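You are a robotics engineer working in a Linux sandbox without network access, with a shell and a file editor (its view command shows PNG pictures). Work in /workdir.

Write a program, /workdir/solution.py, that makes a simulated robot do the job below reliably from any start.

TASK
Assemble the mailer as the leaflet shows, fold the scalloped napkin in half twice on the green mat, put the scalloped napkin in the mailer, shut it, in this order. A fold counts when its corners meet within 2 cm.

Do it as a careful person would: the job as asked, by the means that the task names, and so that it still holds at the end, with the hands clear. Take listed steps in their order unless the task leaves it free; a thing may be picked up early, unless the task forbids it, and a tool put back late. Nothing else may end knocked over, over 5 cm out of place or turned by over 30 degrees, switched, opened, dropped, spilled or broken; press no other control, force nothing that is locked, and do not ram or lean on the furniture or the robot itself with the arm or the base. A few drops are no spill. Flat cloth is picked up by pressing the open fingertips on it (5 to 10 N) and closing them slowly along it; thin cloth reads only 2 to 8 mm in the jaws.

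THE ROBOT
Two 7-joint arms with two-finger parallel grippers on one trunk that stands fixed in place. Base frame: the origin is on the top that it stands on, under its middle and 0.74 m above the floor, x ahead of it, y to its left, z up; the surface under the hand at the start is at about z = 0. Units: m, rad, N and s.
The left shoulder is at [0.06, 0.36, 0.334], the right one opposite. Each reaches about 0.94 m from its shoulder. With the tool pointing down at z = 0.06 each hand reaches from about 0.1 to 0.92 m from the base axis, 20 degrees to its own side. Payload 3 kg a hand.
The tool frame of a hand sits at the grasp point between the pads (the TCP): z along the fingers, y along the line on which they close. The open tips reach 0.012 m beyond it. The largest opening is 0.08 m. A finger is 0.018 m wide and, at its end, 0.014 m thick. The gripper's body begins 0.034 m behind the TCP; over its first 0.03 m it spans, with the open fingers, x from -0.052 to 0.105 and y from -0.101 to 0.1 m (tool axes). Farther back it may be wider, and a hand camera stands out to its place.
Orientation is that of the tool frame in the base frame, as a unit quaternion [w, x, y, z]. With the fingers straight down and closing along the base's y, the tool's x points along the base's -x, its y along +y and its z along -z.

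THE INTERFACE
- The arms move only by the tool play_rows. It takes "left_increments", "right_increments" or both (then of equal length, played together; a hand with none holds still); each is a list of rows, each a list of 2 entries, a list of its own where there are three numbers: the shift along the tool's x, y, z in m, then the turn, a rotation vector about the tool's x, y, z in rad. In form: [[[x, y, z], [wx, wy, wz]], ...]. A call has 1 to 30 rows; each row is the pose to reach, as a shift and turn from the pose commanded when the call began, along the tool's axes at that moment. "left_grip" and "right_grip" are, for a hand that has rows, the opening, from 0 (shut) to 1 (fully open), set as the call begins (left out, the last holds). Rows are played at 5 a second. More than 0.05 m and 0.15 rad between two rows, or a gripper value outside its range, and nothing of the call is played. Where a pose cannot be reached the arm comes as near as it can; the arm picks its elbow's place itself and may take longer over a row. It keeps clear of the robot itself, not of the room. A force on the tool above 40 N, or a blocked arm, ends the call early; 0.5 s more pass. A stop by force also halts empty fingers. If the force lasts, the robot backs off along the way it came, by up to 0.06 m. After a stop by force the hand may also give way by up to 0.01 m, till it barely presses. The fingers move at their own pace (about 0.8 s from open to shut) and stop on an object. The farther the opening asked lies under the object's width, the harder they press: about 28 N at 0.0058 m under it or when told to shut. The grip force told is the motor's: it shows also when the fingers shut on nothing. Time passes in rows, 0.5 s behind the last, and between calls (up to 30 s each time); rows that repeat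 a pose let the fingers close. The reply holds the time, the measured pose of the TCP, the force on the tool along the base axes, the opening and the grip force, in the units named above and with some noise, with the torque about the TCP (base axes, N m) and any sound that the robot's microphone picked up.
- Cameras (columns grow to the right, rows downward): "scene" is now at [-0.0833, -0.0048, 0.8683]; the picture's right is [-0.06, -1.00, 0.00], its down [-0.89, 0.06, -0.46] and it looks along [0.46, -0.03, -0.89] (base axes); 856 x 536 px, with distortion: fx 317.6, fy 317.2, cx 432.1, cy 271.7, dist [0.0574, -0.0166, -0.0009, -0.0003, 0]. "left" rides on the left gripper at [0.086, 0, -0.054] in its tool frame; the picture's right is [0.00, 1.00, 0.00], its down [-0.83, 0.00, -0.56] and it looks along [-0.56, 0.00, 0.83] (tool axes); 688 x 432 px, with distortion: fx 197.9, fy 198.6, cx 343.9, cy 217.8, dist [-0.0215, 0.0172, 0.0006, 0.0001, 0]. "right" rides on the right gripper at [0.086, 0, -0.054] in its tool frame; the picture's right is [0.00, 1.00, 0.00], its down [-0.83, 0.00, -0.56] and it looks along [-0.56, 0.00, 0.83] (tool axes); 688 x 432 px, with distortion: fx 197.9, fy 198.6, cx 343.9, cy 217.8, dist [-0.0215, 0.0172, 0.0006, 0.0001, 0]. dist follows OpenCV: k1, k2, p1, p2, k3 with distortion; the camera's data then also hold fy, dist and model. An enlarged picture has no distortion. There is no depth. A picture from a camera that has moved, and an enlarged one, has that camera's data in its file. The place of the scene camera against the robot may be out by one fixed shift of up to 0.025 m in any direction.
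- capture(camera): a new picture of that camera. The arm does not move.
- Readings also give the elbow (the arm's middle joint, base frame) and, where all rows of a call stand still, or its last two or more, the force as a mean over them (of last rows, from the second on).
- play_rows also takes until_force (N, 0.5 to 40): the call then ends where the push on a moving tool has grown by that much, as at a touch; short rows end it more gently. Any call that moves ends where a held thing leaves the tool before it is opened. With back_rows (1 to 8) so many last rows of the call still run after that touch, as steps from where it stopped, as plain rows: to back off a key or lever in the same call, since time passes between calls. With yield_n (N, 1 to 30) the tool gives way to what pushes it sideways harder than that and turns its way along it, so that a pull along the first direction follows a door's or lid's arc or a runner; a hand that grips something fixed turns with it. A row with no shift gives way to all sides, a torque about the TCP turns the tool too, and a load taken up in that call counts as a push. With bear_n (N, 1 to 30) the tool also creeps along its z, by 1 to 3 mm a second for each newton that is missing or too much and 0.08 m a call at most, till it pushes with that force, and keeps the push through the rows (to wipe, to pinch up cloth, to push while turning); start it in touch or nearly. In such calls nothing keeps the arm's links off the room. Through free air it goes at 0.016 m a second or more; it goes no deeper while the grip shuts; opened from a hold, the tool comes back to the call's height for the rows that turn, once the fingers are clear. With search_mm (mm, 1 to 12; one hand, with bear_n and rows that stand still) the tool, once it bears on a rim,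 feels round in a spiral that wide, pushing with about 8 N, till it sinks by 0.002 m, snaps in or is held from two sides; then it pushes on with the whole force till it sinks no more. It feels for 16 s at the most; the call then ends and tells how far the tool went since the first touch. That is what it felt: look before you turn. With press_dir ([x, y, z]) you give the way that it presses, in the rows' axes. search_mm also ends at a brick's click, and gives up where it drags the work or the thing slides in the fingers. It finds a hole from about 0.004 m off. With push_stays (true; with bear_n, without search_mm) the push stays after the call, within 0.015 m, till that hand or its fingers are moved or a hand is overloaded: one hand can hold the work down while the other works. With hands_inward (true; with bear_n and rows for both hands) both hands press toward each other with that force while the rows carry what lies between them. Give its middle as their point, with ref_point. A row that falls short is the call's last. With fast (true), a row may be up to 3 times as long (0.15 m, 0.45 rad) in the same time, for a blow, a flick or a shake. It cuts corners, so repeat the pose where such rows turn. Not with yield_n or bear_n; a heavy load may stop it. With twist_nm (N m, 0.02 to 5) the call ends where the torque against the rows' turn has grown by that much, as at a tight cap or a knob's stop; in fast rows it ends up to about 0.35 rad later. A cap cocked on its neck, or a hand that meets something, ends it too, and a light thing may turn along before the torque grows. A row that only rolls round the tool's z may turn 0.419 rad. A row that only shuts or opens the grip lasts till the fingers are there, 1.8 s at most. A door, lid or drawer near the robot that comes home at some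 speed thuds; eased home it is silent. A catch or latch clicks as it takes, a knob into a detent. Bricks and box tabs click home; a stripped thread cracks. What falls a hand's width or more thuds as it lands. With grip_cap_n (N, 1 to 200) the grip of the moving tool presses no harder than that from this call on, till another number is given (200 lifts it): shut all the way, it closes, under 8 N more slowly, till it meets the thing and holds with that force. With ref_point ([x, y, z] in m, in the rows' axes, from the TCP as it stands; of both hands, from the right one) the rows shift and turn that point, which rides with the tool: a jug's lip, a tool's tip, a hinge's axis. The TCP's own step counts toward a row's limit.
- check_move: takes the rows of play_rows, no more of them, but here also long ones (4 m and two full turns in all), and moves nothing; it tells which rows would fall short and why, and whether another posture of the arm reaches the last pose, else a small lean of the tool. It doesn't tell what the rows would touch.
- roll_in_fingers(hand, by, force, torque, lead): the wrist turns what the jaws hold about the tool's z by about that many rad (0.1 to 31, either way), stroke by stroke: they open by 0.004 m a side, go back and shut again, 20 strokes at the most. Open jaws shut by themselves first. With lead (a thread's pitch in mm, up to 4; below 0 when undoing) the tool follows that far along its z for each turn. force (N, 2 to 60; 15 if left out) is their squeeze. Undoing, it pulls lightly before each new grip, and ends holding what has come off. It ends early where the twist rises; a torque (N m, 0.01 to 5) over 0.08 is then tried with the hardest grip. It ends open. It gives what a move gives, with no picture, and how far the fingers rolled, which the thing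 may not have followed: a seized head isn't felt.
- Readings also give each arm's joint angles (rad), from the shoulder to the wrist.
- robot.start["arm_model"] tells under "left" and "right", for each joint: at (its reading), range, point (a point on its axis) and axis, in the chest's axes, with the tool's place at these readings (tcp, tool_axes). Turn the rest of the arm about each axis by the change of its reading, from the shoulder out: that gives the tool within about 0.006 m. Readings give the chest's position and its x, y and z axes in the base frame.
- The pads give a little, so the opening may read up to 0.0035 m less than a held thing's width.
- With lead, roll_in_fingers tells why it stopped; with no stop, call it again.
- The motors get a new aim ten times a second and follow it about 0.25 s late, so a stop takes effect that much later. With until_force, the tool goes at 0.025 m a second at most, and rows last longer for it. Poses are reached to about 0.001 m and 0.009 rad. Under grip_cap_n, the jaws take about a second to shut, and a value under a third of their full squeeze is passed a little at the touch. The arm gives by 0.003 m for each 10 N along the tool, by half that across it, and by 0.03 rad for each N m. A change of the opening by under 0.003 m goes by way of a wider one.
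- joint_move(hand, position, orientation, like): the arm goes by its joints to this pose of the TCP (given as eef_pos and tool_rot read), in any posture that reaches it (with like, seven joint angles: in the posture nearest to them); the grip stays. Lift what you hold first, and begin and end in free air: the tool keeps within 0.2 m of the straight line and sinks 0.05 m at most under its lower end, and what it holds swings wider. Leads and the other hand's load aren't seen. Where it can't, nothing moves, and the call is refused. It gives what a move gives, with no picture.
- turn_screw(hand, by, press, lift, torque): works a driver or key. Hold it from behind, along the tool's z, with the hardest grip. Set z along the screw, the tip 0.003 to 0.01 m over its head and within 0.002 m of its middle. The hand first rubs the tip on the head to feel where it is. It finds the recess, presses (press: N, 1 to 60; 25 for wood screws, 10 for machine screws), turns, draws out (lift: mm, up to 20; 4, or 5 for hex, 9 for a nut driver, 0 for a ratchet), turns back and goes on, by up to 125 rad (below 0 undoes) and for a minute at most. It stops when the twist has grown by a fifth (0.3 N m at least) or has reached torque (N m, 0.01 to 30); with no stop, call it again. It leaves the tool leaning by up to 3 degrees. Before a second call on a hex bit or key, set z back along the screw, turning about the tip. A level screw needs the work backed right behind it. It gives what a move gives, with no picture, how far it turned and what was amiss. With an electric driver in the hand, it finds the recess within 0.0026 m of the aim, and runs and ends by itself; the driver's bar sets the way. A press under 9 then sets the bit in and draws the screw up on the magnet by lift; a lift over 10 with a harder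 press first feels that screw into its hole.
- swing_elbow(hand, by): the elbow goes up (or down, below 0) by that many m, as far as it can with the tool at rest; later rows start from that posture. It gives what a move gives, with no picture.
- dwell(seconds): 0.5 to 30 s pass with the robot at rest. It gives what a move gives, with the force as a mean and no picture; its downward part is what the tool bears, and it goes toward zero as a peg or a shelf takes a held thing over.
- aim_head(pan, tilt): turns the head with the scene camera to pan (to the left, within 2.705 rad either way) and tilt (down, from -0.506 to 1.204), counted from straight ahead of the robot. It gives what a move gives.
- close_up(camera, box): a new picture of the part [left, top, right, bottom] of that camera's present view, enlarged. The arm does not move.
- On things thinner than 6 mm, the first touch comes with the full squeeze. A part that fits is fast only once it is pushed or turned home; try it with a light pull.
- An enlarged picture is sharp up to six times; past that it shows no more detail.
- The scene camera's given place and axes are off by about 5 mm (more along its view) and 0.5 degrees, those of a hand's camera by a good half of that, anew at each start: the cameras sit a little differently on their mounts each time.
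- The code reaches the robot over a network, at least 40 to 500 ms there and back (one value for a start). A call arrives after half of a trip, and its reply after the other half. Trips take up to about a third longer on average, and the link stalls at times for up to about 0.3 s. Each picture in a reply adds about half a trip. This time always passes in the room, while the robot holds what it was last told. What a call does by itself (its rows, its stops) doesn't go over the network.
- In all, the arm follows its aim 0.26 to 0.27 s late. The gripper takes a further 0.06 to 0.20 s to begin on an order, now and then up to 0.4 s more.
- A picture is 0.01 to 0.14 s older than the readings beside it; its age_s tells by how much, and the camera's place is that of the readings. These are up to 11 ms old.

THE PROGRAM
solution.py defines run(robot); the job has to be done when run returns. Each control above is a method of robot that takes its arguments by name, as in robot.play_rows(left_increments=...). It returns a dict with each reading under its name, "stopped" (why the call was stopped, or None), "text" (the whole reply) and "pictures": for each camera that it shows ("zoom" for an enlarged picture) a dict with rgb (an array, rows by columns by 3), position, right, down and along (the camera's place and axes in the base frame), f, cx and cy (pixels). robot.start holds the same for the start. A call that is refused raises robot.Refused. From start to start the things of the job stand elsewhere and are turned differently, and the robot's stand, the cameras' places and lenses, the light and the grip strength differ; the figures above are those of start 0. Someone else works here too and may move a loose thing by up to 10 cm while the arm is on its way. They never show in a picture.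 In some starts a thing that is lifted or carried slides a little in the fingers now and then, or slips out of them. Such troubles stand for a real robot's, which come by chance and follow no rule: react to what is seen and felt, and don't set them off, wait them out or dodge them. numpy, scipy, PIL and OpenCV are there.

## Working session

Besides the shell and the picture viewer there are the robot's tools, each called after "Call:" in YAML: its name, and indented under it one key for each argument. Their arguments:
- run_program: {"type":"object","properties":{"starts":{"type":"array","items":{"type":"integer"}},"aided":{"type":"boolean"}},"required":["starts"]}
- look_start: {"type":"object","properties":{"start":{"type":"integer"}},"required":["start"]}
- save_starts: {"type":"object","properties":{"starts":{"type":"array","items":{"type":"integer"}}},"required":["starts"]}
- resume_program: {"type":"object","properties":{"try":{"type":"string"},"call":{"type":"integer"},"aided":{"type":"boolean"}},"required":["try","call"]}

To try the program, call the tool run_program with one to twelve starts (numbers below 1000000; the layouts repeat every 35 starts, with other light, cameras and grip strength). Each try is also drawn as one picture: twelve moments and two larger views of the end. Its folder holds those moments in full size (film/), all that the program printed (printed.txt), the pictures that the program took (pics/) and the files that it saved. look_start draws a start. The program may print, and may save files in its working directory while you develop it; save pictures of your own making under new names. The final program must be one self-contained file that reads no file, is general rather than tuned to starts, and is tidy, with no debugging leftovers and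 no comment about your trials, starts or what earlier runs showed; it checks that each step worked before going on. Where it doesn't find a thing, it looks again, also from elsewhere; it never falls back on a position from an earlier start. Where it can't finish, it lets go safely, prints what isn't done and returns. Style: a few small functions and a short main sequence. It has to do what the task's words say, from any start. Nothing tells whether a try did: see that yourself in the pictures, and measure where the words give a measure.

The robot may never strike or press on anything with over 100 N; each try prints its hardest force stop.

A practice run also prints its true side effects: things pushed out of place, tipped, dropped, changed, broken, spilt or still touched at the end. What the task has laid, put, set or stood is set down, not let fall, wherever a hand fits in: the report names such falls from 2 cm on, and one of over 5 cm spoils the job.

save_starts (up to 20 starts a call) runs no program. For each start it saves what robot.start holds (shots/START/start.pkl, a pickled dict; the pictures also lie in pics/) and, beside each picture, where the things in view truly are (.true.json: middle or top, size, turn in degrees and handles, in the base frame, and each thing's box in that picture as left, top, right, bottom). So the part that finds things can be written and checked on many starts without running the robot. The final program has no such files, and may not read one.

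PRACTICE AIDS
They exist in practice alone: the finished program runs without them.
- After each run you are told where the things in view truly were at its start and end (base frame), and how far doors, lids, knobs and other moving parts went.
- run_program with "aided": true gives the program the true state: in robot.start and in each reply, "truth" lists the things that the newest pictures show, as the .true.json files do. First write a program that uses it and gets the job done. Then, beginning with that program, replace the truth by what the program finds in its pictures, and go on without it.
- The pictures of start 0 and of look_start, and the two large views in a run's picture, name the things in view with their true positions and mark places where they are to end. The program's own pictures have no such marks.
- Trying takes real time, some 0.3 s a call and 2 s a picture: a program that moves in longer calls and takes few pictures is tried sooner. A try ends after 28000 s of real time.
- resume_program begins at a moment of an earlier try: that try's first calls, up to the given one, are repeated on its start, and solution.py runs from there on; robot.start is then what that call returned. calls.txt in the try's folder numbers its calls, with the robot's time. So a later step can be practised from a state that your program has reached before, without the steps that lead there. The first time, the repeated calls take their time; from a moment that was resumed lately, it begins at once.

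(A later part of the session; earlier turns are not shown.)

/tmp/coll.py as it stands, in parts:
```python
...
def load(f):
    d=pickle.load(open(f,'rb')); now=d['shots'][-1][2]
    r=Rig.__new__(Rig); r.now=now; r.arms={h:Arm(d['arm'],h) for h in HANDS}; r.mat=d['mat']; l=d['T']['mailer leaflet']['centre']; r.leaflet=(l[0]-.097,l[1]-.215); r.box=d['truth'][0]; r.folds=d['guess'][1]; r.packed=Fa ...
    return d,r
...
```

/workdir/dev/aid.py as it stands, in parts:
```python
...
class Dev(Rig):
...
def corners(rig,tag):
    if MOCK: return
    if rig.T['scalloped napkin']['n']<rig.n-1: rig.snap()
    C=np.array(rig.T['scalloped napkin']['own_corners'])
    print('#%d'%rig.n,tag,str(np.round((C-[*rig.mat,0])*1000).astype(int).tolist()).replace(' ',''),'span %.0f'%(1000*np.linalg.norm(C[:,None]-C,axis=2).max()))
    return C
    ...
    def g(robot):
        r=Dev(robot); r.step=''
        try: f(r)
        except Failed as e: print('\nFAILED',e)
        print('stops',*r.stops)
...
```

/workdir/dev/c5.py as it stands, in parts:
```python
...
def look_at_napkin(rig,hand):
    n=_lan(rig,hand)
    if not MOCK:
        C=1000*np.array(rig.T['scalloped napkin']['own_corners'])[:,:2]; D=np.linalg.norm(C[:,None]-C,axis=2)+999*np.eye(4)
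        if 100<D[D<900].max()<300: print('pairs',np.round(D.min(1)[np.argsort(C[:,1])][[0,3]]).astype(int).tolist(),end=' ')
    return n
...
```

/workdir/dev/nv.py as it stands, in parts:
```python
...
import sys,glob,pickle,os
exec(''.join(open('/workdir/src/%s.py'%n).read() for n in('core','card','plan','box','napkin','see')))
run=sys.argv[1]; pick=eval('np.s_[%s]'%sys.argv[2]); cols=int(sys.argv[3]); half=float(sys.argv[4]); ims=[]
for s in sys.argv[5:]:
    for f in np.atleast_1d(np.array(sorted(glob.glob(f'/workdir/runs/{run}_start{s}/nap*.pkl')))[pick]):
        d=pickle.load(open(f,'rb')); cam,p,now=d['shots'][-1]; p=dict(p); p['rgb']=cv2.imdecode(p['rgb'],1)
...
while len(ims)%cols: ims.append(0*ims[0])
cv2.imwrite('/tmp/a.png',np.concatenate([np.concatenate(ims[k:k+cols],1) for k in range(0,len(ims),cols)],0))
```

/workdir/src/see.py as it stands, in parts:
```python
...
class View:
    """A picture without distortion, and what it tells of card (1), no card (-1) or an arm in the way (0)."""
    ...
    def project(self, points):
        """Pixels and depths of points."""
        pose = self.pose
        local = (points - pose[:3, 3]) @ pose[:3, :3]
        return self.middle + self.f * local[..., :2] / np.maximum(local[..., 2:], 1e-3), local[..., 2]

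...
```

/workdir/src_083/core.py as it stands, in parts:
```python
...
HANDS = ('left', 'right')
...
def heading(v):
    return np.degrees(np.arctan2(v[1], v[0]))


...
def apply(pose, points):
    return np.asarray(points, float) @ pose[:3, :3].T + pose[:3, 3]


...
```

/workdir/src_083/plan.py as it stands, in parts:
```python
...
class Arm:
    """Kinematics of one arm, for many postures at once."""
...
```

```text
start 167: the program ran to its end; ended at 1003 s after 613 calls; force stops 0; side effects: none; picture: runs/083_start167/film.png
truly, at the start (base frame, m): mailer middle [0.336, -0.11, 0.002], turned 179.0 degrees; scalloped napkin middle [0.366, 0.229, 0.003], its own corners [[0.238, 0.35, 0.004], [0.243, 0.106, 0.004], [0.49, 0.11, 0.004], [0.484, 0.355, 0.004]], 100% lying open; green mat top [0.37, 0.23, 0.003], turned -90.0 degrees; mailer inside top [0.336, -0.114, 0.003], turned 179.0 degrees; mailer left inner wall middle [0.513, -0.113, 0.002], turned to 0.0 degrees (shut 90.0, open 0.0); mailer left wall top middle [0.486, -0.113, 0.002], turned to 0.0 degrees (shut 90.0, open 0.0); mailer left outer wall middle [0.458, -0.112, 0.002], turned to 0.0 degrees (shut 90.0, open 0.0); mailer left back ear middle [0.468, -0.222, 0.002], turned to 0.0 degrees (shut 90.0, open 0.0); mailer left front ear middle [0.472, -0.003, 0.002], turned to -0.0 degrees (shut 90.0, open 0.0); mailer leaflet middle [0.64, 0.265, 0.133], turned -89.0 degrees; round seal middle [0.437, 0.525, 0.05], turned -90.0 degrees; seal block middle [0.465, 0.525, 0.025], turned -90.0 degrees; mailer left lid wing middle [0.436, -0.337, 0.002], turned to 0.0 degrees (shut 90.0, open 0.0); mailer back wall middle [0.334, -0.221, 0.002], turned to -0.0 degrees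 (shut 90.0, open 0.0); mailer front wall middle [0.338, 0.0, 0.002], turned to 0.0 degrees (shut 90.0, open 0.0); mailer lid middle [0.332, -0.33, 0.002], turned to 0.0 degrees (shut 90.0, open 0.0)
truly, at the end (base frame, m): mailer middle [0.378, -0.089, 0.002], turned -81.0 degrees; green mat top [0.37, 0.23, 0.003], turned -90.0 degrees; mailer inside top [0.382, -0.088, 0.003], turned -81.0 degrees; round seal middle [0.437, 0.525, 0.05], turned -90.0 degrees; mailer right wall top middle [0.394, -0.182, 0.05], turned to 80.3 degrees (shut 90.0, open 0.0); seal block middle [0.465, 0.525, 0.025], turned -90.0 degrees; mailer right outer wall middle [0.394, -0.186, 0.026], turned to 89.5 degrees (shut 90.0, open 0.0); mailer right lid wing middle [0.388, -0.176, 0.03], turned to 88.6 degrees (shut 90.0, open 0.0); mailer right inner wall middle [0.393, -0.179, 0.027], turned to 98.7 degrees (shut 90.0, open 0.0); mailer right front ear middle [0.345, -0.19, 0.028], turned to 89.9 degrees (shut 90.0, open 0.0); teal hemmed napkin middle [0.295, 0.535, 0.002], its own corners [[0.229, 0.593, 0.001], [0.228, 0.588, 0.002], [0.233, 0.588, 0.003], [0.234, 0.591, 0.003]], 27% lying open; mailer lid middle [0.379, -0.088, 0.048], turned to 89.7 degrees (shut 90.0, open 0.0); purple hemmed napkin middle [0.455, 0.68, 0.002], its own corners [[0.391, 0.741, 0.001], [0.39, 0.735, 0.002], [0.395, 0.736, 0.003], [0.396, 0.738, 0.003]], 27% lying open; green hemmed napkin middle [0.29, 0.696, 0.002], its own corners [[0.231, 0.76, 0.001], [0.229, 0.754, 0.002], [0.234, 0.755, 0.003], [0.235, 0.757, 0.003]], 27% lying open; mailer back wall middle [0.463, -0.074, 0.026], turned to 91.5 degrees (shut 90.0, open 0.0); mailer tuck flap middle [0.295, -0.103, 0.025], turned to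 89.6 degrees (shut 90.0, open 0.0)
truly, parts that move: mailer left inner wall turns from 90 (shut) to 0 (open) degrees: 0 at the start, 0 to 108.8 on the way, 99.4 at the end; mailer left wall top turns from 90 (shut) to 0 (open) degrees: 0 at the start, 0 to 98.2 on the way, 79.6 at the end; mailer left outer wall turns from 90 (shut) to 0 (open) degrees: 0 at the start, 0 to 93.9 on the way, 89.5 at the end; mailer left back ear turns from 90 (shut) to 0 (open) degrees: 0 at the start, -1 to 157.5 on the way, 89.7 at the end; mailer left front ear turns from 90 (shut) to 0 (open) degrees: -0 at the start, -0 to 153.7 on the way, 89.8 at the end; mailer left lid wing turns from 90 (shut) to 0 (open) degrees: 0 at the start, -0.1 to 105.1 on the way, 88.6 at the end; mailer back wall turns from 90 (shut) to 0 (open) degrees: -0 at the start, -0 to 138 on the way, 91.5 at the end; mailer front wall turns from 90 (shut) to 0 (open) degrees: 0 at the start, 0 to 99.9 on the way, 84.9 at the end
mat err [-1.  1.] leaflet [-11.   7.] skew [-17.115   1.61   11.463] 27s
raise_front_[32] raise_back_w[69] crease_back_[116] fold_ears[158] fold_ears[214] close_side[244] close_side[287] fold_wing[325] fold_wing[354] fold_tuck[377] 
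#416 size[250,248] spread[3,2] lag-3 yaw2  span 348 c0 rw1.6 lw1.8 #456 size[122,251] spread[2,3] lag3 yaw-1  span 246 pairs [1, 4] c0 lw2.7 #479 R [[95,-130,18],[97,-122,4],[97,-125,5],[94,-135,11]] span 16
#498 size[125,141] spread[5,8] lag11 yaw-7 [[4,8],[1,16],[1,13],[0,2]] span 14 #503 size[122,138] spread[4,6] lag11 yaw-6 [[5,6],[2,14],[2,11],[2,0]] span 14 c0 rw2.7 white 0.63 of 1.00 #538 packed [[163,-472,8],[153,-479,4],[154,-475,5],[152,-481,6]] span 14
shut_lid[562]  1003s
stops

start 168: the program ran to its end; ended at 1203 s after 625 calls; force stops 0; side effects: none; picture: runs/083_start168/film.png
truly, at the start (base frame, m): mailer middle [0.282, -0.3, 0.002], turned -135.0 degrees; scalloped napkin middle [0.366, 0.179, 0.003], its own corners [[0.238, 0.3, 0.004], [0.243, 0.056, 0.004], [0.49, 0.06, 0.004], [0.484, 0.305, 0.004]], 100% lying open; green mat top [0.37, 0.18, 0.003], turned -90.0 degrees; mailer inside top [0.285, -0.303, 0.003], turned -135.0 degrees; mailer leaflet middle [0.642, 0.234, 0.133], turned -89.0 degrees; mailer left back ear middle [0.454, -0.282, 0.002], turned to 0.0 degrees (shut 90.0, open 0.0); mailer left inner wall middle [0.406, -0.175, 0.002], turned to 0.0 degrees (shut 90.0, open 0.0); mailer left wall top middle [0.387, -0.194, 0.002], turned to 0.0 degrees (shut 90.0, open 0.0); mailer left outer wall middle [0.368, -0.213, 0.002], turned to 0.0 degrees (shut 90.0, open 0.0); mailer left lid wing middle [0.515, -0.385, 0.002], turned to 0.0 degrees (shut 90.0, open 0.0); mailer back wall middle [0.36, -0.378, 0.002], turned to -0.0 degrees (shut 90.0, open 0.0); mailer lid middle [0.437, -0.455, 0.002], turned to 0.0 degrees (shut 90.0, open 0.0); mailer left front ear middle [0.299, -0.128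, 0.002], turned to -0.0 degrees (shut 90.0, open 0.0); mailer tuck flap middle [0.512, -0.529, 0.002], turned to 0.0 degrees (shut 90.0, open 0.0); mailer front wall middle [0.204, -0.223, 0.002], turned to 0.0 degrees (shut 90.0, open 0.0); mailer right lid wing middle [0.368, -0.533, 0.002], turned to 0.0 degrees (shut 90.0, open 0.0)
truly, at the end (base frame, m): mailer middle [0.377, -0.107, 0.002], turned -81.0 degrees; green mat top [0.37, 0.18, 0.003], turned -90.0 degrees; mailer inside top [0.381, -0.106, 0.003], turned -81.0 degrees; round seal middle [0.437, 0.475, 0.05], turned -90.0 degrees; seal block middle [0.465, 0.475, 0.025], turned -90.0 degrees; mailer right wall top middle [0.392, -0.201, 0.05], turned to 80.6 degrees (shut 90.0, open 0.0); teal hemmed napkin middle [0.295, 0.485, 0.002], its own corners [[0.229, 0.543, 0.001], [0.228, 0.538, 0.002], [0.233, 0.538, 0.003], [0.234, 0.541, 0.003]], 27% lying open; mailer right outer wall middle [0.393, -0.204, 0.026], turned to 89.5 degrees (shut 90.0, open 0.0); mailer right lid wing middle [0.386, -0.194, 0.03], turned to 88.6 degrees (shut 90.0, open 0.0); mailer right inner wall middle [0.392, -0.197, 0.027], turned to 98.5 degrees (shut 90.0, open 0.0); mailer right front ear middle [0.343, -0.208, 0.028], turned to 89.7 degrees (shut 90.0, open 0.0); purple hemmed napkin middle [0.455, 0.63, 0.002], its own corners [[0.391, 0.691, 0.001], [0.39, 0.685, 0.002], [0.395, 0.686, 0.003], [0.396, 0.688, 0.003]], 27% lying open; green hemmed napkin middle [0.29, 0.646, 0.002], its own corners [[0.231, 0.71, 0.001], [0.229, 0.704, 0.002], [0.234, 0.705, 0.003], [0.235, 0.707, 0.003]], 27% lying open; mailer lid middle [0.377, -0.106, 0.048], turned to 90.0 degrees (shut 90.0, open 0.0); mailer tuck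 flap middle [0.294, -0.12, 0.025], turned to 89.2 degrees (shut 90.0, open 0.0); mailer back wall middle [0.462, -0.093, 0.026], turned to 91.2 degrees (shut 90.0, open 0.0)
truly, parts that move: mailer left back ear turns from 90 (shut) to 0 (open) degrees: 0 at the start, -1 to 161.4 on the way, 89.7 at the end; mailer left inner wall turns from 90 (shut) to 0 (open) degrees: 0 at the start, 0 to 110 on the way, 97.3 at the end; mailer left wall top turns from 90 (shut) to 0 (open) degrees: 0 at the start, 0 to 98.8 on the way, 81.7 at the end; mailer left outer wall turns from 90 (shut) to 0 (open) degrees: 0 at the start, 0 to 94.1 on the way, 89.5 at the end; mailer left lid wing turns from 90 (shut) to 0 (open) degrees: 0 at the start, 0 to 105.1 on the way, 88.6 at the end; mailer back wall turns from 90 (shut) to 0 (open) degrees: -0 at the start, -0 to 138 on the way, 91.2 at the end; mailer lid turns from 90 (shut) to 0 (open) degrees: 0 at the start, -0.8 to 90 on the way, 90 at the end; mailer left front ear turns from 90 (shut) to 0 (open) degrees: -0 at the start, -0.2 to 156.4 on the way, 89.9 at the end
mat err [3. 1.] leaflet [-9.  4.] skew [  7.43  -14.105  16.638] 34s
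raise_front_[51] raise_back_w[90] crease_back_[134] fold_ears[176] fold_ears[218] close_side[245] close_side[295] fold_wing[335] fold_wing[366] fold_tuck[383] 
#419 size[248,247] spread[2,1] lag-2 yaw2  span 348 c0 rw1.8 lw1.8 #460 size[125,246] spread[1,1] lag0 yaw0  span 245 pairs [1, 2] c0 rw2.6 #484 R [[99,-114,24],[101,-125,4],[101,-131,5],[97,-127,14]] span 26
#502 size[126,135] spread[9,6] lag9 yaw-8 [[1,11],[2,6],[2,0],[-2,2]] span 11 DRAW0[-4, -10] #515 size[126,133] spread[4,9] lag7 yaw-9 [[-5,2],[-1,6],[-2,0],[-6,-2]] span 10 #517 size[127,135] spread[3,9] lag9 yaw-10 [[-3,3],[1,8],[0,2],[-5,0]] span 10 c1 rw3.5 white 0.58 of 1.00 #550 packed [[168,-475,10],[169,-480,4],[168,-479,5],[166,-476,8]] span 8
shut_lid[574]  1201s
stops

start 169: the program ran to its end; ended at 1157 s after 592 calls; force stops 1, the hardest at 40 N; side effects: none; picture: runs/083_start169/film.png
truly, at the start (base frame, m): mailer middle [0.335, -0.288, 0.002], turned 144.0 degrees; scalloped napkin middle [0.366, 0.129, 0.003], its own corners [[0.238, 0.25, 0.004], [0.243, 0.006, 0.004], [0.49, 0.01, 0.004], [0.484, 0.255, 0.004]], 100% lying open; green mat top [0.37, 0.13, 0.003], turned -90.0 degrees; mailer inside top [0.333, -0.291, 0.003], turned 144.0 degrees; mailer leaflet middle [0.629, 0.14, 0.133], turned -89.0 degrees; mailer left outer wall middle [0.434, -0.361, 0.002], turned to 0.0 degrees (shut 90.0, open 0.0); mailer left wall top middle [0.456, -0.377, 0.002], turned to 0.0 degrees (shut 90.0, open 0.0); mailer left inner wall middle [0.478, -0.393, 0.002], turned to 0.0 degrees (shut 90.0, open 0.0); mailer left back ear middle [0.378, -0.456, 0.002], turned to 0.0 degrees (shut 90.0, open 0.0); mailer left front ear middle [0.508, -0.28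, 0.002], turned to -0.0 degrees (shut 90.0, open 0.0); mailer back wall middle [0.27, -0.377, 0.002], turned to -0.0 degrees (shut 90.0, open 0.0); mailer front wall middle [0.401, -0.199, 0.002], turned to 0.0 degrees (shut 90.0, open 0.0); mailer left lid wing middle [0.286, -0.531, 0.002], turned to 0.0 degrees (shut 90.0, open 0.0); mailer lid middle [0.205, -0.465, 0.002], turned to 0.0 degrees (shut 90.0, open 0.0); mailer right outer wall middle [0.237, -0.215, 0.002], turned to 0.0 degrees (shut 90.0, open 0.0); round seal middle [0.437, 0.425, 0.05], turned -90.0 degrees
truly, at the end (base frame, m): mailer middle [0.34, -0.193, 0.002], turned -92.0 degrees; green mat top [0.37, 0.13, 0.003], turned -90.0 degrees; mailer inside top [0.344, -0.194, 0.003], turned -92.0 degrees; round seal middle [0.437, 0.425, 0.05], turned -90.0 degrees; seal block middle [0.465, 0.425, 0.025], turned -90.0 degrees; mailer right wall top middle [0.337, -0.289, 0.05], turned to 78.9 degrees (shut 90.0, open 0.0); teal hemmed napkin middle [0.295, 0.435, 0.002], its own corners [[0.229, 0.493, 0.001], [0.228, 0.488, 0.002], [0.233, 0.488, 0.003], [0.234, 0.491, 0.003]], 27% lying open; mailer right outer wall middle [0.337, -0.292, 0.026], turned to 89.5 degrees (shut 90.0, open 0.0); mailer right inner wall middle [0.337, -0.285, 0.027], turned to 100.1 degrees (shut 90.0, open 0.0); mailer right lid wing middle [0.333, -0.281, 0.03], turned to 88.6 degrees (shut 90.0, open 0.0); mailer right front ear middle [0.287, -0.287, 0.028], turned to 89.9 degrees (shut 90.0, open 0.0); mailer lid middle [0.341, -0.193, 0.048], turned to 89.7 degrees (shut 90.0, open 0.0); purple hemmed napkin middle [0.455, 0.58, 0.002], its own corners [[0.391, 0.641, 0.001], [0.39, 0.635, 0.002],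 [0.395, 0.636, 0.003], [0.396, 0.638, 0.003]], 27% lying open; mailer back wall middle [0.426, -0.196, 0.026], turned to 91.5 degrees (shut 90.0, open 0.0); green hemmed napkin middle [0.29, 0.596, 0.002], its own corners [[0.231, 0.66, 0.001], [0.229, 0.654, 0.002], [0.234, 0.655, 0.003], [0.235, 0.657, 0.003]], 27% lying open; mailer tuck flap middle [0.256, -0.191, 0.025], turned to 89.6 degrees (shut 90.0, open 0.0)
truly, parts that move: mailer left outer wall turns from 90 (shut) to 0 (open) degrees: 0 at the start, 0 to 94.2 on the way, 89.5 at the end; mailer left wall top turns from 90 (shut) to 0 (open) degrees: 0 at the start, 0 to 98.5 on the way, 79.1 at the end; mailer left inner wall turns from 90 (shut) to 0 (open) degrees: 0 at the start, 0 to 109.7 on the way, 99.9 at the end; mailer left back ear turns from 90 (shut) to 0 (open) degrees: 0 at the start, -1 to 158.8 on the way, 89.7 at the end; mailer left front ear turns from 90 (shut) to 0 (open) degrees: -0 at the start, -0.1 to 153.4 on the way, 89.9 at the end; mailer back wall turns from 90 (shut) to 0 (open) degrees: -0 at the start, -0 to 137.6 on the way, 91.5 at the end; mailer front wall turns from 90 (shut) to 0 (open) degrees: 0 at the start, 0 to 99.9 on the way, 84.8 at the end; mailer left lid wing turns from 90 (shut) to 0 (open) degrees: 0 at the start, -0.3 to 104.6 on the way, 88.6 at the end
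mat err [1. 1.] leaflet [2. 6.] skew [-16.525  21.218   3.79 ] 33s
raise_front_[55] raise_back_w[93] crease_back_[136] fold_ears[177] fold_ears[219] close_side[244] close_side[288] fold_wing[319] fold_wing[348] fold_tuck[371] 
#400 size[249,247] spread[1,1] lag-1 yaw2  span 348 c0 rw1.5 lw1.6 #439 size[121,247] spread[1,3] lag2 yaw-1  span 245 pairs [1, 4] c1 rw2.8 #463 R [[101,-121,18],[99,-130,4],[97,-134,5],[97,-126,10]] span 19
#482 size[127,135] spread[6,2] lag8 yaw-5 [[6,9],[6,5],[4,1],[5,8]] span 8 #484 size[126,133] spread[5,2] lag6 yaw-4 [[4,8],[4,4],[3,0],[3,7]] span 8 c1 rw3.2 white 0.62 of 1.00 #517 packed [[172,-506,9],[154,-519,4],[160,-515,5],[166,-506,7]] span 23
shut_lid[541]  1155s
stops #40 squeeze:3

start 170: the program ran to its end; ended at 1058 s after 637 calls; force stops 0; side effects: none; picture: runs/083_start170/film.png
truly, at the start (base frame, m): mailer middle [0.275, -0.274, 0.002], turned 94.0 degrees; scalloped napkin middle [0.366, 0.179, 0.003], its own corners [[0.238, 0.3, 0.004], [0.243, 0.056, 0.004], [0.49, 0.06, 0.004], [0.484, 0.305, 0.004]], 100% lying open; green mat top [0.37, 0.18, 0.003], turned -90.0 degrees; mailer inside top [0.271, -0.274, 0.003], turned 94.0 degrees; mailer leaflet middle [0.632, 0.247, 0.133], turned -86.0 degrees; mailer front wall middle [0.385, -0.266, 0.002], turned to 0.0 degrees (shut 90.0, open 0.0); mailer left front ear middle [0.393, -0.4, 0.002], turned to -0.0 degrees (shut 90.0, open 0.0); mailer right front ear middle [0.375, -0.133, 0.002], turned to -0.0 degrees (shut 90.0, open 0.0)
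truly, at the end (base frame, m): mailer middle [0.374, -0.11, 0.002], turned -81.0 degrees; green mat top [0.37, 0.18, 0.003], turned -90.0 degrees; mailer inside top [0.378, -0.11, 0.003], turned -81.0 degrees; round seal middle [0.437, 0.475, 0.05], turned -90.0 degrees; seal block middle [0.465, 0.475, 0.025], turned -90.0 degrees; mailer right wall top middle [0.389, -0.204, 0.05], turned to 79.2 degrees (shut 90.0, open 0.0); teal hemmed napkin middle [0.295, 0.485, 0.002], its own corners [[0.229, 0.543, 0.001], [0.228, 0.538, 0.002], [0.233, 0.538, 0.003], [0.234, 0.541, 0.003]], 27% lying open; mailer right outer wall middle [0.39, -0.208, 0.026], turned to 89.5 degrees (shut 90.0, open 0.0); mailer right lid wing middle [0.383, -0.197, 0.03], turned to 88.6 degrees (shut 90.0, open 0.0); mailer right inner wall middle [0.388, -0.201, 0.027], turned to 99.8 degrees (shut 90.0, open 0.0); mailer right front ear middle [0.34, -0.212, 0.028], turned to 89.9 degrees (shut 90.0, open 0.0); purple hemmed napkin middle [0.455, 0.63, 0.002], its own corners [[0.391, 0.691, 0.001], [0.39, 0.685, 0.002], [0.395, 0.686, 0.003], [0.396, 0.688, 0.003]], 27% lying open; mailer lid middle [0.375, -0.11, 0.048], turned to 89.8 degrees (shut 90.0, open 0.0); green hemmed napkin middle [0.29, 0.646, 0.002], its own corners [[0.231, 0.71, 0.001], [0.229, 0.704, 0.002], [0.234, 0.705, 0.003], [0.235, 0.707, 0.003]], 27% lying open; mailer leaflet middle [0.632, 0.247, 0.133], turned -86.0 degrees; mailer back wall middle [0.459, -0.097, 0.026], turned to 91.4 degrees (shut 90.0, open 0.0)
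truly, parts that move: mailer front wall turns from 90 (shut) to 0 (open) degrees: 0 at the start, -0.1 to 102.6 on the way, 84.8 at the end; mailer left front ear turns from 90 (shut) to 0 (open) degrees: -0 at the start, -0 to 156.1 on the way, 89.9 at the end; mailer right front ear turns from 90 (shut) to 0 (open) degrees: -0 at the start, -0 to 157.8 on the way, 89.9 at the end; mailer left outer wall turns from 90 (shut) to 0 (open) degrees: 0 at the start, 0 to 93.7 on the way, 89.5 at the end; mailer left wall top turns from 90 (shut) to 0 (open) degrees: 0 at the start, 0 to 98.5 on the way, 79.3 at the end; mailer right outer wall turns from 90 (shut) to 0 (open) degrees: 0 at the start, -0.2 to 91.4 on the way, 89.5 at the end; mailer left inner wall turns from 90 (shut) to 0 (open) degrees: 0 at the start, 0 to 110 on the way, 99.7 at the end; mailer right wall top turns from 90 (shut) to 0 (open) degrees: 0 at the start, -0.2 to 93.7 on the way, 79.2 at the end
mat err [ 1. -1.] leaflet [-1.  1.] skew [-18.1     1.563  12.328] 27s
raise_front_[58] raise_back_w[96] crease_back_[143] fold_ears[185] fold_ears[227] close_side[254] close_side[299] fold_wing[337] fold_wing[367] fold_tuck[390] 
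#431 size[248,248] spread[2,1] lag-2 yaw2  span 348 c0 rw1.5 lw1.6 #472 size[119,250] spread[2,3] lag-1 yaw1  span 246 pairs [4, 4] c1 rw2.6 #495 R [[101,-117,19],[102,-126,4],[97,-133,5],[101,-122,13]] span 22
#514 size[131,141] spread[11,7] lag13 yaw-9 [[4,14],[4,7],[1,-1],[2,9]] span 16 DRAW0[-9, -12] #527 size[125,136] spread[3,6] lag7 yaw-9 [[0,4],[5,6],[0,-3],[-1,2]] span 10 #529 size[126,137] spread[4,7] lag9 yaw-10 [[1,5],[5,8],[1,-1],[0,4]] span 10 c0 rw2.9 white 0.60 of 1.00 #562 packed [[169,-480,9],[169,-489,4],[177,-482,5],[167,-479,7]] span 11
shut_lid[586]  1058s
stops

start 171: the program ran to its end; ended at 1029 s after 629 calls; force stops 1, the hardest at 40 N; side effects: none; picture: runs/083_start171/film.png
truly, at the start (base frame, m): mailer middle [0.258, -0.283, 0.002], turned 161.0 degrees; scalloped napkin middle [0.366, 0.179, 0.003], its own corners [[0.237, 0.301, 0.004], [0.243, 0.056, 0.004], [0.49, 0.061, 0.004], [0.484, 0.305, 0.004]], 100% lying open; green mat top [0.37, 0.18, 0.003], turned -90.0 degrees; mailer inside top [0.257, -0.287, 0.003], turned 161.0 degrees; mailer leaflet middle [0.641, 0.192, 0.133], turned -92.0 degrees; mailer left front ear middle [0.42, -0.223, 0.002], turned to -0.0 degrees (shut 90.0, open 0.0); mailer left inner wall middle [0.425, -0.34, 0.002], turned to 0.0 degrees (shut 90.0, open 0.0); mailer left wall top middle [0.4, -0.332, 0.002], turned to 0.0 degrees (shut 90.0, open 0.0); mailer left outer wall middle [0.374, -0.323, 0.002], turned to 0.0 degrees (shut 90.0, open 0.0); mailer front wall middle [0.294, -0.179, 0.002], turned to 0.0 degrees (shut 90.0, open 0.0); mailer left back ear middle [0.35, -0.43, 0.002], turned to 0.0 degrees (shut 90.0, open 0.0); mailer back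 wall middle [0.222, -0.388, 0.002], turned to -0.0 degrees (shut 90.0, open 0.0); mailer right outer wall middle [0.142, -0.244, 0.002], turned to 0.0 degrees (shut 90.0, open 0.0); mailer right front ear middle [0.166, -0.137, 0.002], turned to -0.0 degrees (shut 90.0, open 0.0); mailer left lid wing middle [0.285, -0.53, 0.002], turned to 0.0 degrees (shut 90.0, open 0.0)
truly, at the end (base frame, m): mailer middle [0.374, -0.108, 0.002], turned -81.0 degrees; green mat top [0.37, 0.18, 0.003], turned -90.0 degrees; mailer inside top [0.378, -0.108, 0.003], turned -81.0 degrees; round seal middle [0.437, 0.475, 0.05], turned -90.0 degrees; seal block middle [0.465, 0.475, 0.025], turned -90.0 degrees; mailer right wall top middle [0.389, -0.202, 0.05], turned to 79.2 degrees (shut 90.0, open 0.0); teal hemmed napkin middle [0.294, 0.486, 0.002], its own corners [[0.229, 0.543, 0.001], [0.228, 0.538, 0.002], [0.233, 0.539, 0.003], [0.234, 0.541, 0.003]], 27% lying open; mailer right outer wall middle [0.389, -0.206, 0.026], turned to 89.5 degrees (shut 90.0, open 0.0); mailer right lid wing middle [0.383, -0.195, 0.03], turned to 88.6 degrees (shut 90.0, open 0.0); mailer right inner wall middle [0.388, -0.199, 0.027], turned to 99.8 degrees (shut 90.0, open 0.0); mailer right front ear middle [0.34, -0.21, 0.028], turned to 89.9 degrees (shut 90.0, open 0.0); purple hemmed napkin middle [0.454, 0.631, 0.002], its own corners [[0.391, 0.691, 0.001], [0.39, 0.685, 0.002], [0.395, 0.686, 0.003], [0.395, 0.688, 0.003]], 27% lying open; mailer lid middle [0.375, -0.108, 0.048], turned to 89.6 degrees (shut 90.0, open 0.0); green hemmed napkin middle [0.289, 0.646, 0.002], its own corners [[0.231, 0.71, 0.001], [0.229, 0.704, 0.002], [0.234, 0.705, 0.003], [0.235, 0.707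, 0.003]], 27% lying open; mailer back wall middle [0.459, -0.095, 0.026], turned to 91.5 degrees (shut 90.0, open 0.0); mailer tuck flap middle [0.291, -0.121, 0.026], turned to 89.7 degrees (shut 90.0, open 0.0)
truly, parts that move: mailer left front ear turns from 90 (shut) to 0 (open) degrees: -0 at the start, -0.3 to 153.9 on the way, 89.9 at the end; mailer left inner wall turns from 90 (shut) to 0 (open) degrees: 0 at the start, 0 to 110.3 on the way, 99.9 at the end; mailer left wall top turns from 90 (shut) to 0 (open) degrees: 0 at the start, 0 to 98.6 on the way, 79.1 at the end; mailer left outer wall turns from 90 (shut) to 0 (open) degrees: 0 at the start, 0 to 93.8 on the way, 89.5 at the end; mailer front wall turns from 90 (shut) to 0 (open) degrees: 0 at the start, 0 to 101.8 on the way, 84.8 at the end; mailer left back ear turns from 90 (shut) to 0 (open) degrees: 0 at the start, -1 to 161 on the way, 89.7 at the end; mailer back wall turns from 90 (shut) to 0 (open) degrees: -0 at the start, -0 to 137.9 on the way, 91.5 at the end; mailer right outer wall turns from 90 (shut) to 0 (open) degrees: 0 at the start, -0.9 to 91.6 on the way, 89.5 at the end
mat err [-3.  1.] leaflet [-14.  10.] skew [-16.971   4.162   9.347] 32s
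raise_front_[54] raise_back_w[92] crease_back_[141] fold_ears[182] fold_ears[224] close_side[251] close_side[297] fold_wing[337] fold_wing[366] fold_tuck[383] 
#422 size[249,247] spread[3,2] lag-2 yaw2  span 349 c0 rw1.5 lw1.8 #463 size[123,251] spread[2,4] lag3 yaw-0  span 245 pairs [1, 4] c1 rw2.5 #486 R [[99,-116,21],[98,-126,4],[96,-134,5],[93,-128,15]] span 24
#504 size[123,138] spread[9,9] lag9 yaw-7 [[1,11],[3,8],[3,0],[-2,3]] span 11 DRAW0[-2, -10] #518 size[123,135] spread[4,9] lag8 yaw-7 [[-1,3],[1,7],[1,-1],[-3,-1]] span 9 #520 size[123,133] spread[4,9] lag6 yaw-6 [[-3,2],[-1,5],[-1,-3],[-5,-2]] span 9 c1 rw3.1 white 0.58 of 1.00 #554 packed [[150,-471,9],[146,-477,4],[144,-477,5],[146,-473,7]] span 9
shut_lid[578]  1028s
stops #320 close_side:33
```

```bash
cd /workdir; mkdir -p src_083 && cp src/*.py src_083/; cat > /tmp/inbox.py <<'E'
import sys,glob,pickle,os
exec(''.join(open('/workdir/src/%s.py'%n).read() for n in('core','card','plan','box','napkin','see')))
ims=[]
for dd in sorted(glob.glob('/workdir/runs/0[78][23]_start1??')):
    fs=sorted(glob.glob(dd+'/nap*.pkl'))
    if len(fs)<4: continue
    d=pickle.load(open(fs[-1],'rb')); e=pickle.load(open(fs[-2],'rb'))
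    if 'box' not in d: continue
    C=np.array(d['T']['scalloped napkin']['own_corners']); L=1000*apply(np.linalg.inv(d['box']),C)
    M=1000*np.array(e['T']['scalloped napkin']['own_corners'])
    f=lambda v:str(np.round(v).astype(int).tolist()).replace(' ','')
    # mat: along hang = -y, across = x ; box: along = +x
    print(dd[14:],'yaw%3.0f'%(heading(d['box'][:,0])%360),'c1',f(L[1,:2]),'box',f((L-L[1])[[0,3,2],:2]),'mat',f(((M-M[1])[[0,3,2]][:,[1,0]]*(-1,1))),'span %.0f'%np.linalg.norm(L[:,None]-L,axis=2).max())
    if dd[-3:] in sys.argv[1:]:
        cam,p,now=d['shots'][-1]; p=dict(p); p['rgb']=cv2.imdecode(p['rgb'],1)
        class R: pass
        r=R(); r.skew=d['skew']; r.now=now; r.arms={h:Arm(d['arm'],h) for h in HANDS}
        v=View(r,cam,p); g=np.mgrid[.095:-.095:380j,-.095:.095:380j]; P=apply(d['box'],np.stack([g[1],g[0],0*g[0]+.006],-1).reshape(-1,3))
        px=v.project(P)[0].reshape(380,380,2).astype('f4'); i=cv2.remap(p['rgb'],px[...,0],px[...,1],1)[...,::-1]; i=np.uint8(np.clip(255.*i/np.percentile(i,99),0,255)).copy()
        for k,c in enumerate(L): cv2.circle(i,(int(190+2*c[0]),int(190-2*c[1])),3,[(0,0,255),(255,0,0),(255,255,0),(0,255,255)][k],-1)
        cv2.putText(i,dd[-3:],(5,20),0,.6,(0,255,255),1); ims.append(i)
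while len(ims)%3: ims.append(0*ims[0])
cv2.imwrite('/tmp/a.png',np.concatenate([np.concatenate(ims[k:k+3],1) for k in range(0,len(ims),3)],0))
E
python3 /tmp/inbox.py 158 169 163 161 165 141
```

```text
072_start108 yaw230 c1 [48,50] box [[3,-1],[2,2],[10,-5]] mat [[2,-2],[2,2],[8,-6]] span 11
072_start109 yaw229 c1 [57,45] box [[-8,6],[4,0],[-1,-1]] mat [[8,4],[12,2],[4,1]] span 13
072_start111 yaw230 c1 [49,48] box [[2,4],[3,1],[-2,-1]] mat [[8,2],[10,-1],[5,-3]] span 7
072_start116 yaw239 c1 [47,57] box [[4,-3],[5,-4],[11,-11]] mat [[5,-5],[4,-4],[8,-10]] span 16
072_start118 yaw230 c1 [55,46] box [[-3,0],[6,-17],[0,-3]] mat [[5,-3],[12,-17],[6,-8]] span 20
072_start119 yaw230 c1 [61,48] box [[-15,4],[-13,3],[0,4]] mat [[-3,-1],[-2,-1],[7,-2]] span 17
072_start125 yaw230 c1 [57,47] box [[-8,11],[5,4],[-1,2]] mat [[4,8],[14,3],[6,2]] span 15
072_start129 yaw230 c1 [49,50] box [[0,-6],[4,-12],[-1,-1]] mat [[7,-7],[10,-8],[6,-3]] span 14
072_start131 yaw230 c1 [46,52] box [[7,-6],[14,-20],[-1,-2]] mat [[9,-5],[16,-17],[-2,-1]] span 25
072_start138 yaw230 c1 [65,42] box [[-15,3],[-5,5],[0,3]] mat [[-4,0],[3,1],[6,0]] span 17
072_start139 yaw230 c1 [44,49] box [[6,-2],[3,-1],[9,-8]] mat [[6,-5],[4,-2],[8,-6]] span 12
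073_start140 yaw230 c1 [57,43] box [[0,1],[0,3],[12,1]] mat [[7,31],[7,32],[14,32]] span 14
073_start141 yaw230 c1 [57,53] box [[-26,14],[-5,5],[-1,7]] mat [[-7,3],[5,-5],[5,4]] span 29
073_start142 yaw230 c1 [50,47] box [[-7,10],[4,1],[-1,-1]] mat [[10,0],[12,-3],[5,0]] span 14
073_start145 yaw270 c1 [56,43] box [[-10,13],[-5,7],[-1,4]] mat [[-4,13],[4,5],[4,2]] span 17
073_start147 yaw250 c1 [42,49] box [[-1,7],[1,8],[0,2]] mat [[9,3],[11,3],[5,1]] span 8
073_start148 yaw260 c1 [55,54] box [[-4,-1],[-4,-5],[0,-6]] mat [[5,-1],[5,-4],[7,-6]] span 7
073_start149 yaw239 c1 [44,54] box [[7,3],[8,2],[0,0]] mat [[11,6],[16,4],[3,2]] span 17
073_start150 yaw230 c1 [59,49] box [[-17,15],[1,2],[-4,2]] mat [[-11,11],[5,-3],[-3,1]] span 23
073_start152 yaw230 c1 [53,47] box [[1,6],[3,5],[-2,1]] mat [[14,3],[14,5],[4,1]] span 8
073_start155 yaw230 c1 [56,61] box [[-4,-8],[-3,-7],[9,-6]] mat [[-2,-9],[1,-7],[9,-7]] span 13
073_start162 yaw240 c1 [56,54] box [[-5,1],[-4,-3],[1,-8]] mat [[2,-5],[5,-10],[9,-15]] span 12
073_start166 yaw250 c1 [53,58] box [[-15,3],[-3,-6],[-3,0]] mat [[-7,-1],[6,-11],[5,-4]] span 16
083_start156 yaw270 c1 [52,44] box [[-7,11],[4,2],[1,0]] mat [[3,3],[8,-2],[4,-2]] span 14
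083_start157 yaw229 c1 [55,44] box [[-9,6],[4,0],[-1,1]] mat [[5,10],[10,4],[5,3]] span 13
083_start158 yaw230 c1 [65,48] box [[-22,10],[-9,4],[-4,5]] mat [[-1,2],[6,-5],[7,-1]] span 25
083_start159 yaw230 c1 [58,50] box [[-8,0],[4,-5],[-3,-1]] mat [[6,0],[13,-4],[2,-1]] span 13
083_start161 yaw230 c1 [55,45] box [[-9,9],[7,2],[0,4]] mat [[2,3],[10,-2],[2,0]] span 17
083_start163 yaw260 c1 [47,54] box [[-8,10],[3,-1],[8,-1]] mat [[2,-1],[5,-4],[6,-1]] span 19
083_start165 yaw230 c1 [45,44] box [[0,4],[5,5],[-1,4]] mat [[4,0],[9,3],[3,5]] span 8
083_start167 yaw250 c1 [54,53] box [[-10,7],[2,0],[-4,0]] mat [[8,2],[14,-2],[3,0]] span 14
083_start168 yaw240 c1 [51,54] box [[-4,-3],[-2,-5],[0,-1]] mat [[4,-5],[7,-7],[6,-2]] span 8
083_start169 yaw230 c1 [56,53] box [[-22,5],[-18,1],[-7,2]] mat [[-4,0],[-3,-1],[4,-2]] span 23
083_start170 yaw240 c1 [57,56] box [[-8,-4],[-8,-7],[-10,3]] mat [[2,-5],[3,-6],[8,-6]] span 11
083_start171 yaw240 c1 [48,54] box [[-7,0],[-3,-2],[1,-2]] mat [[3,-2],[7,-5],[8,-1]] span 9
```

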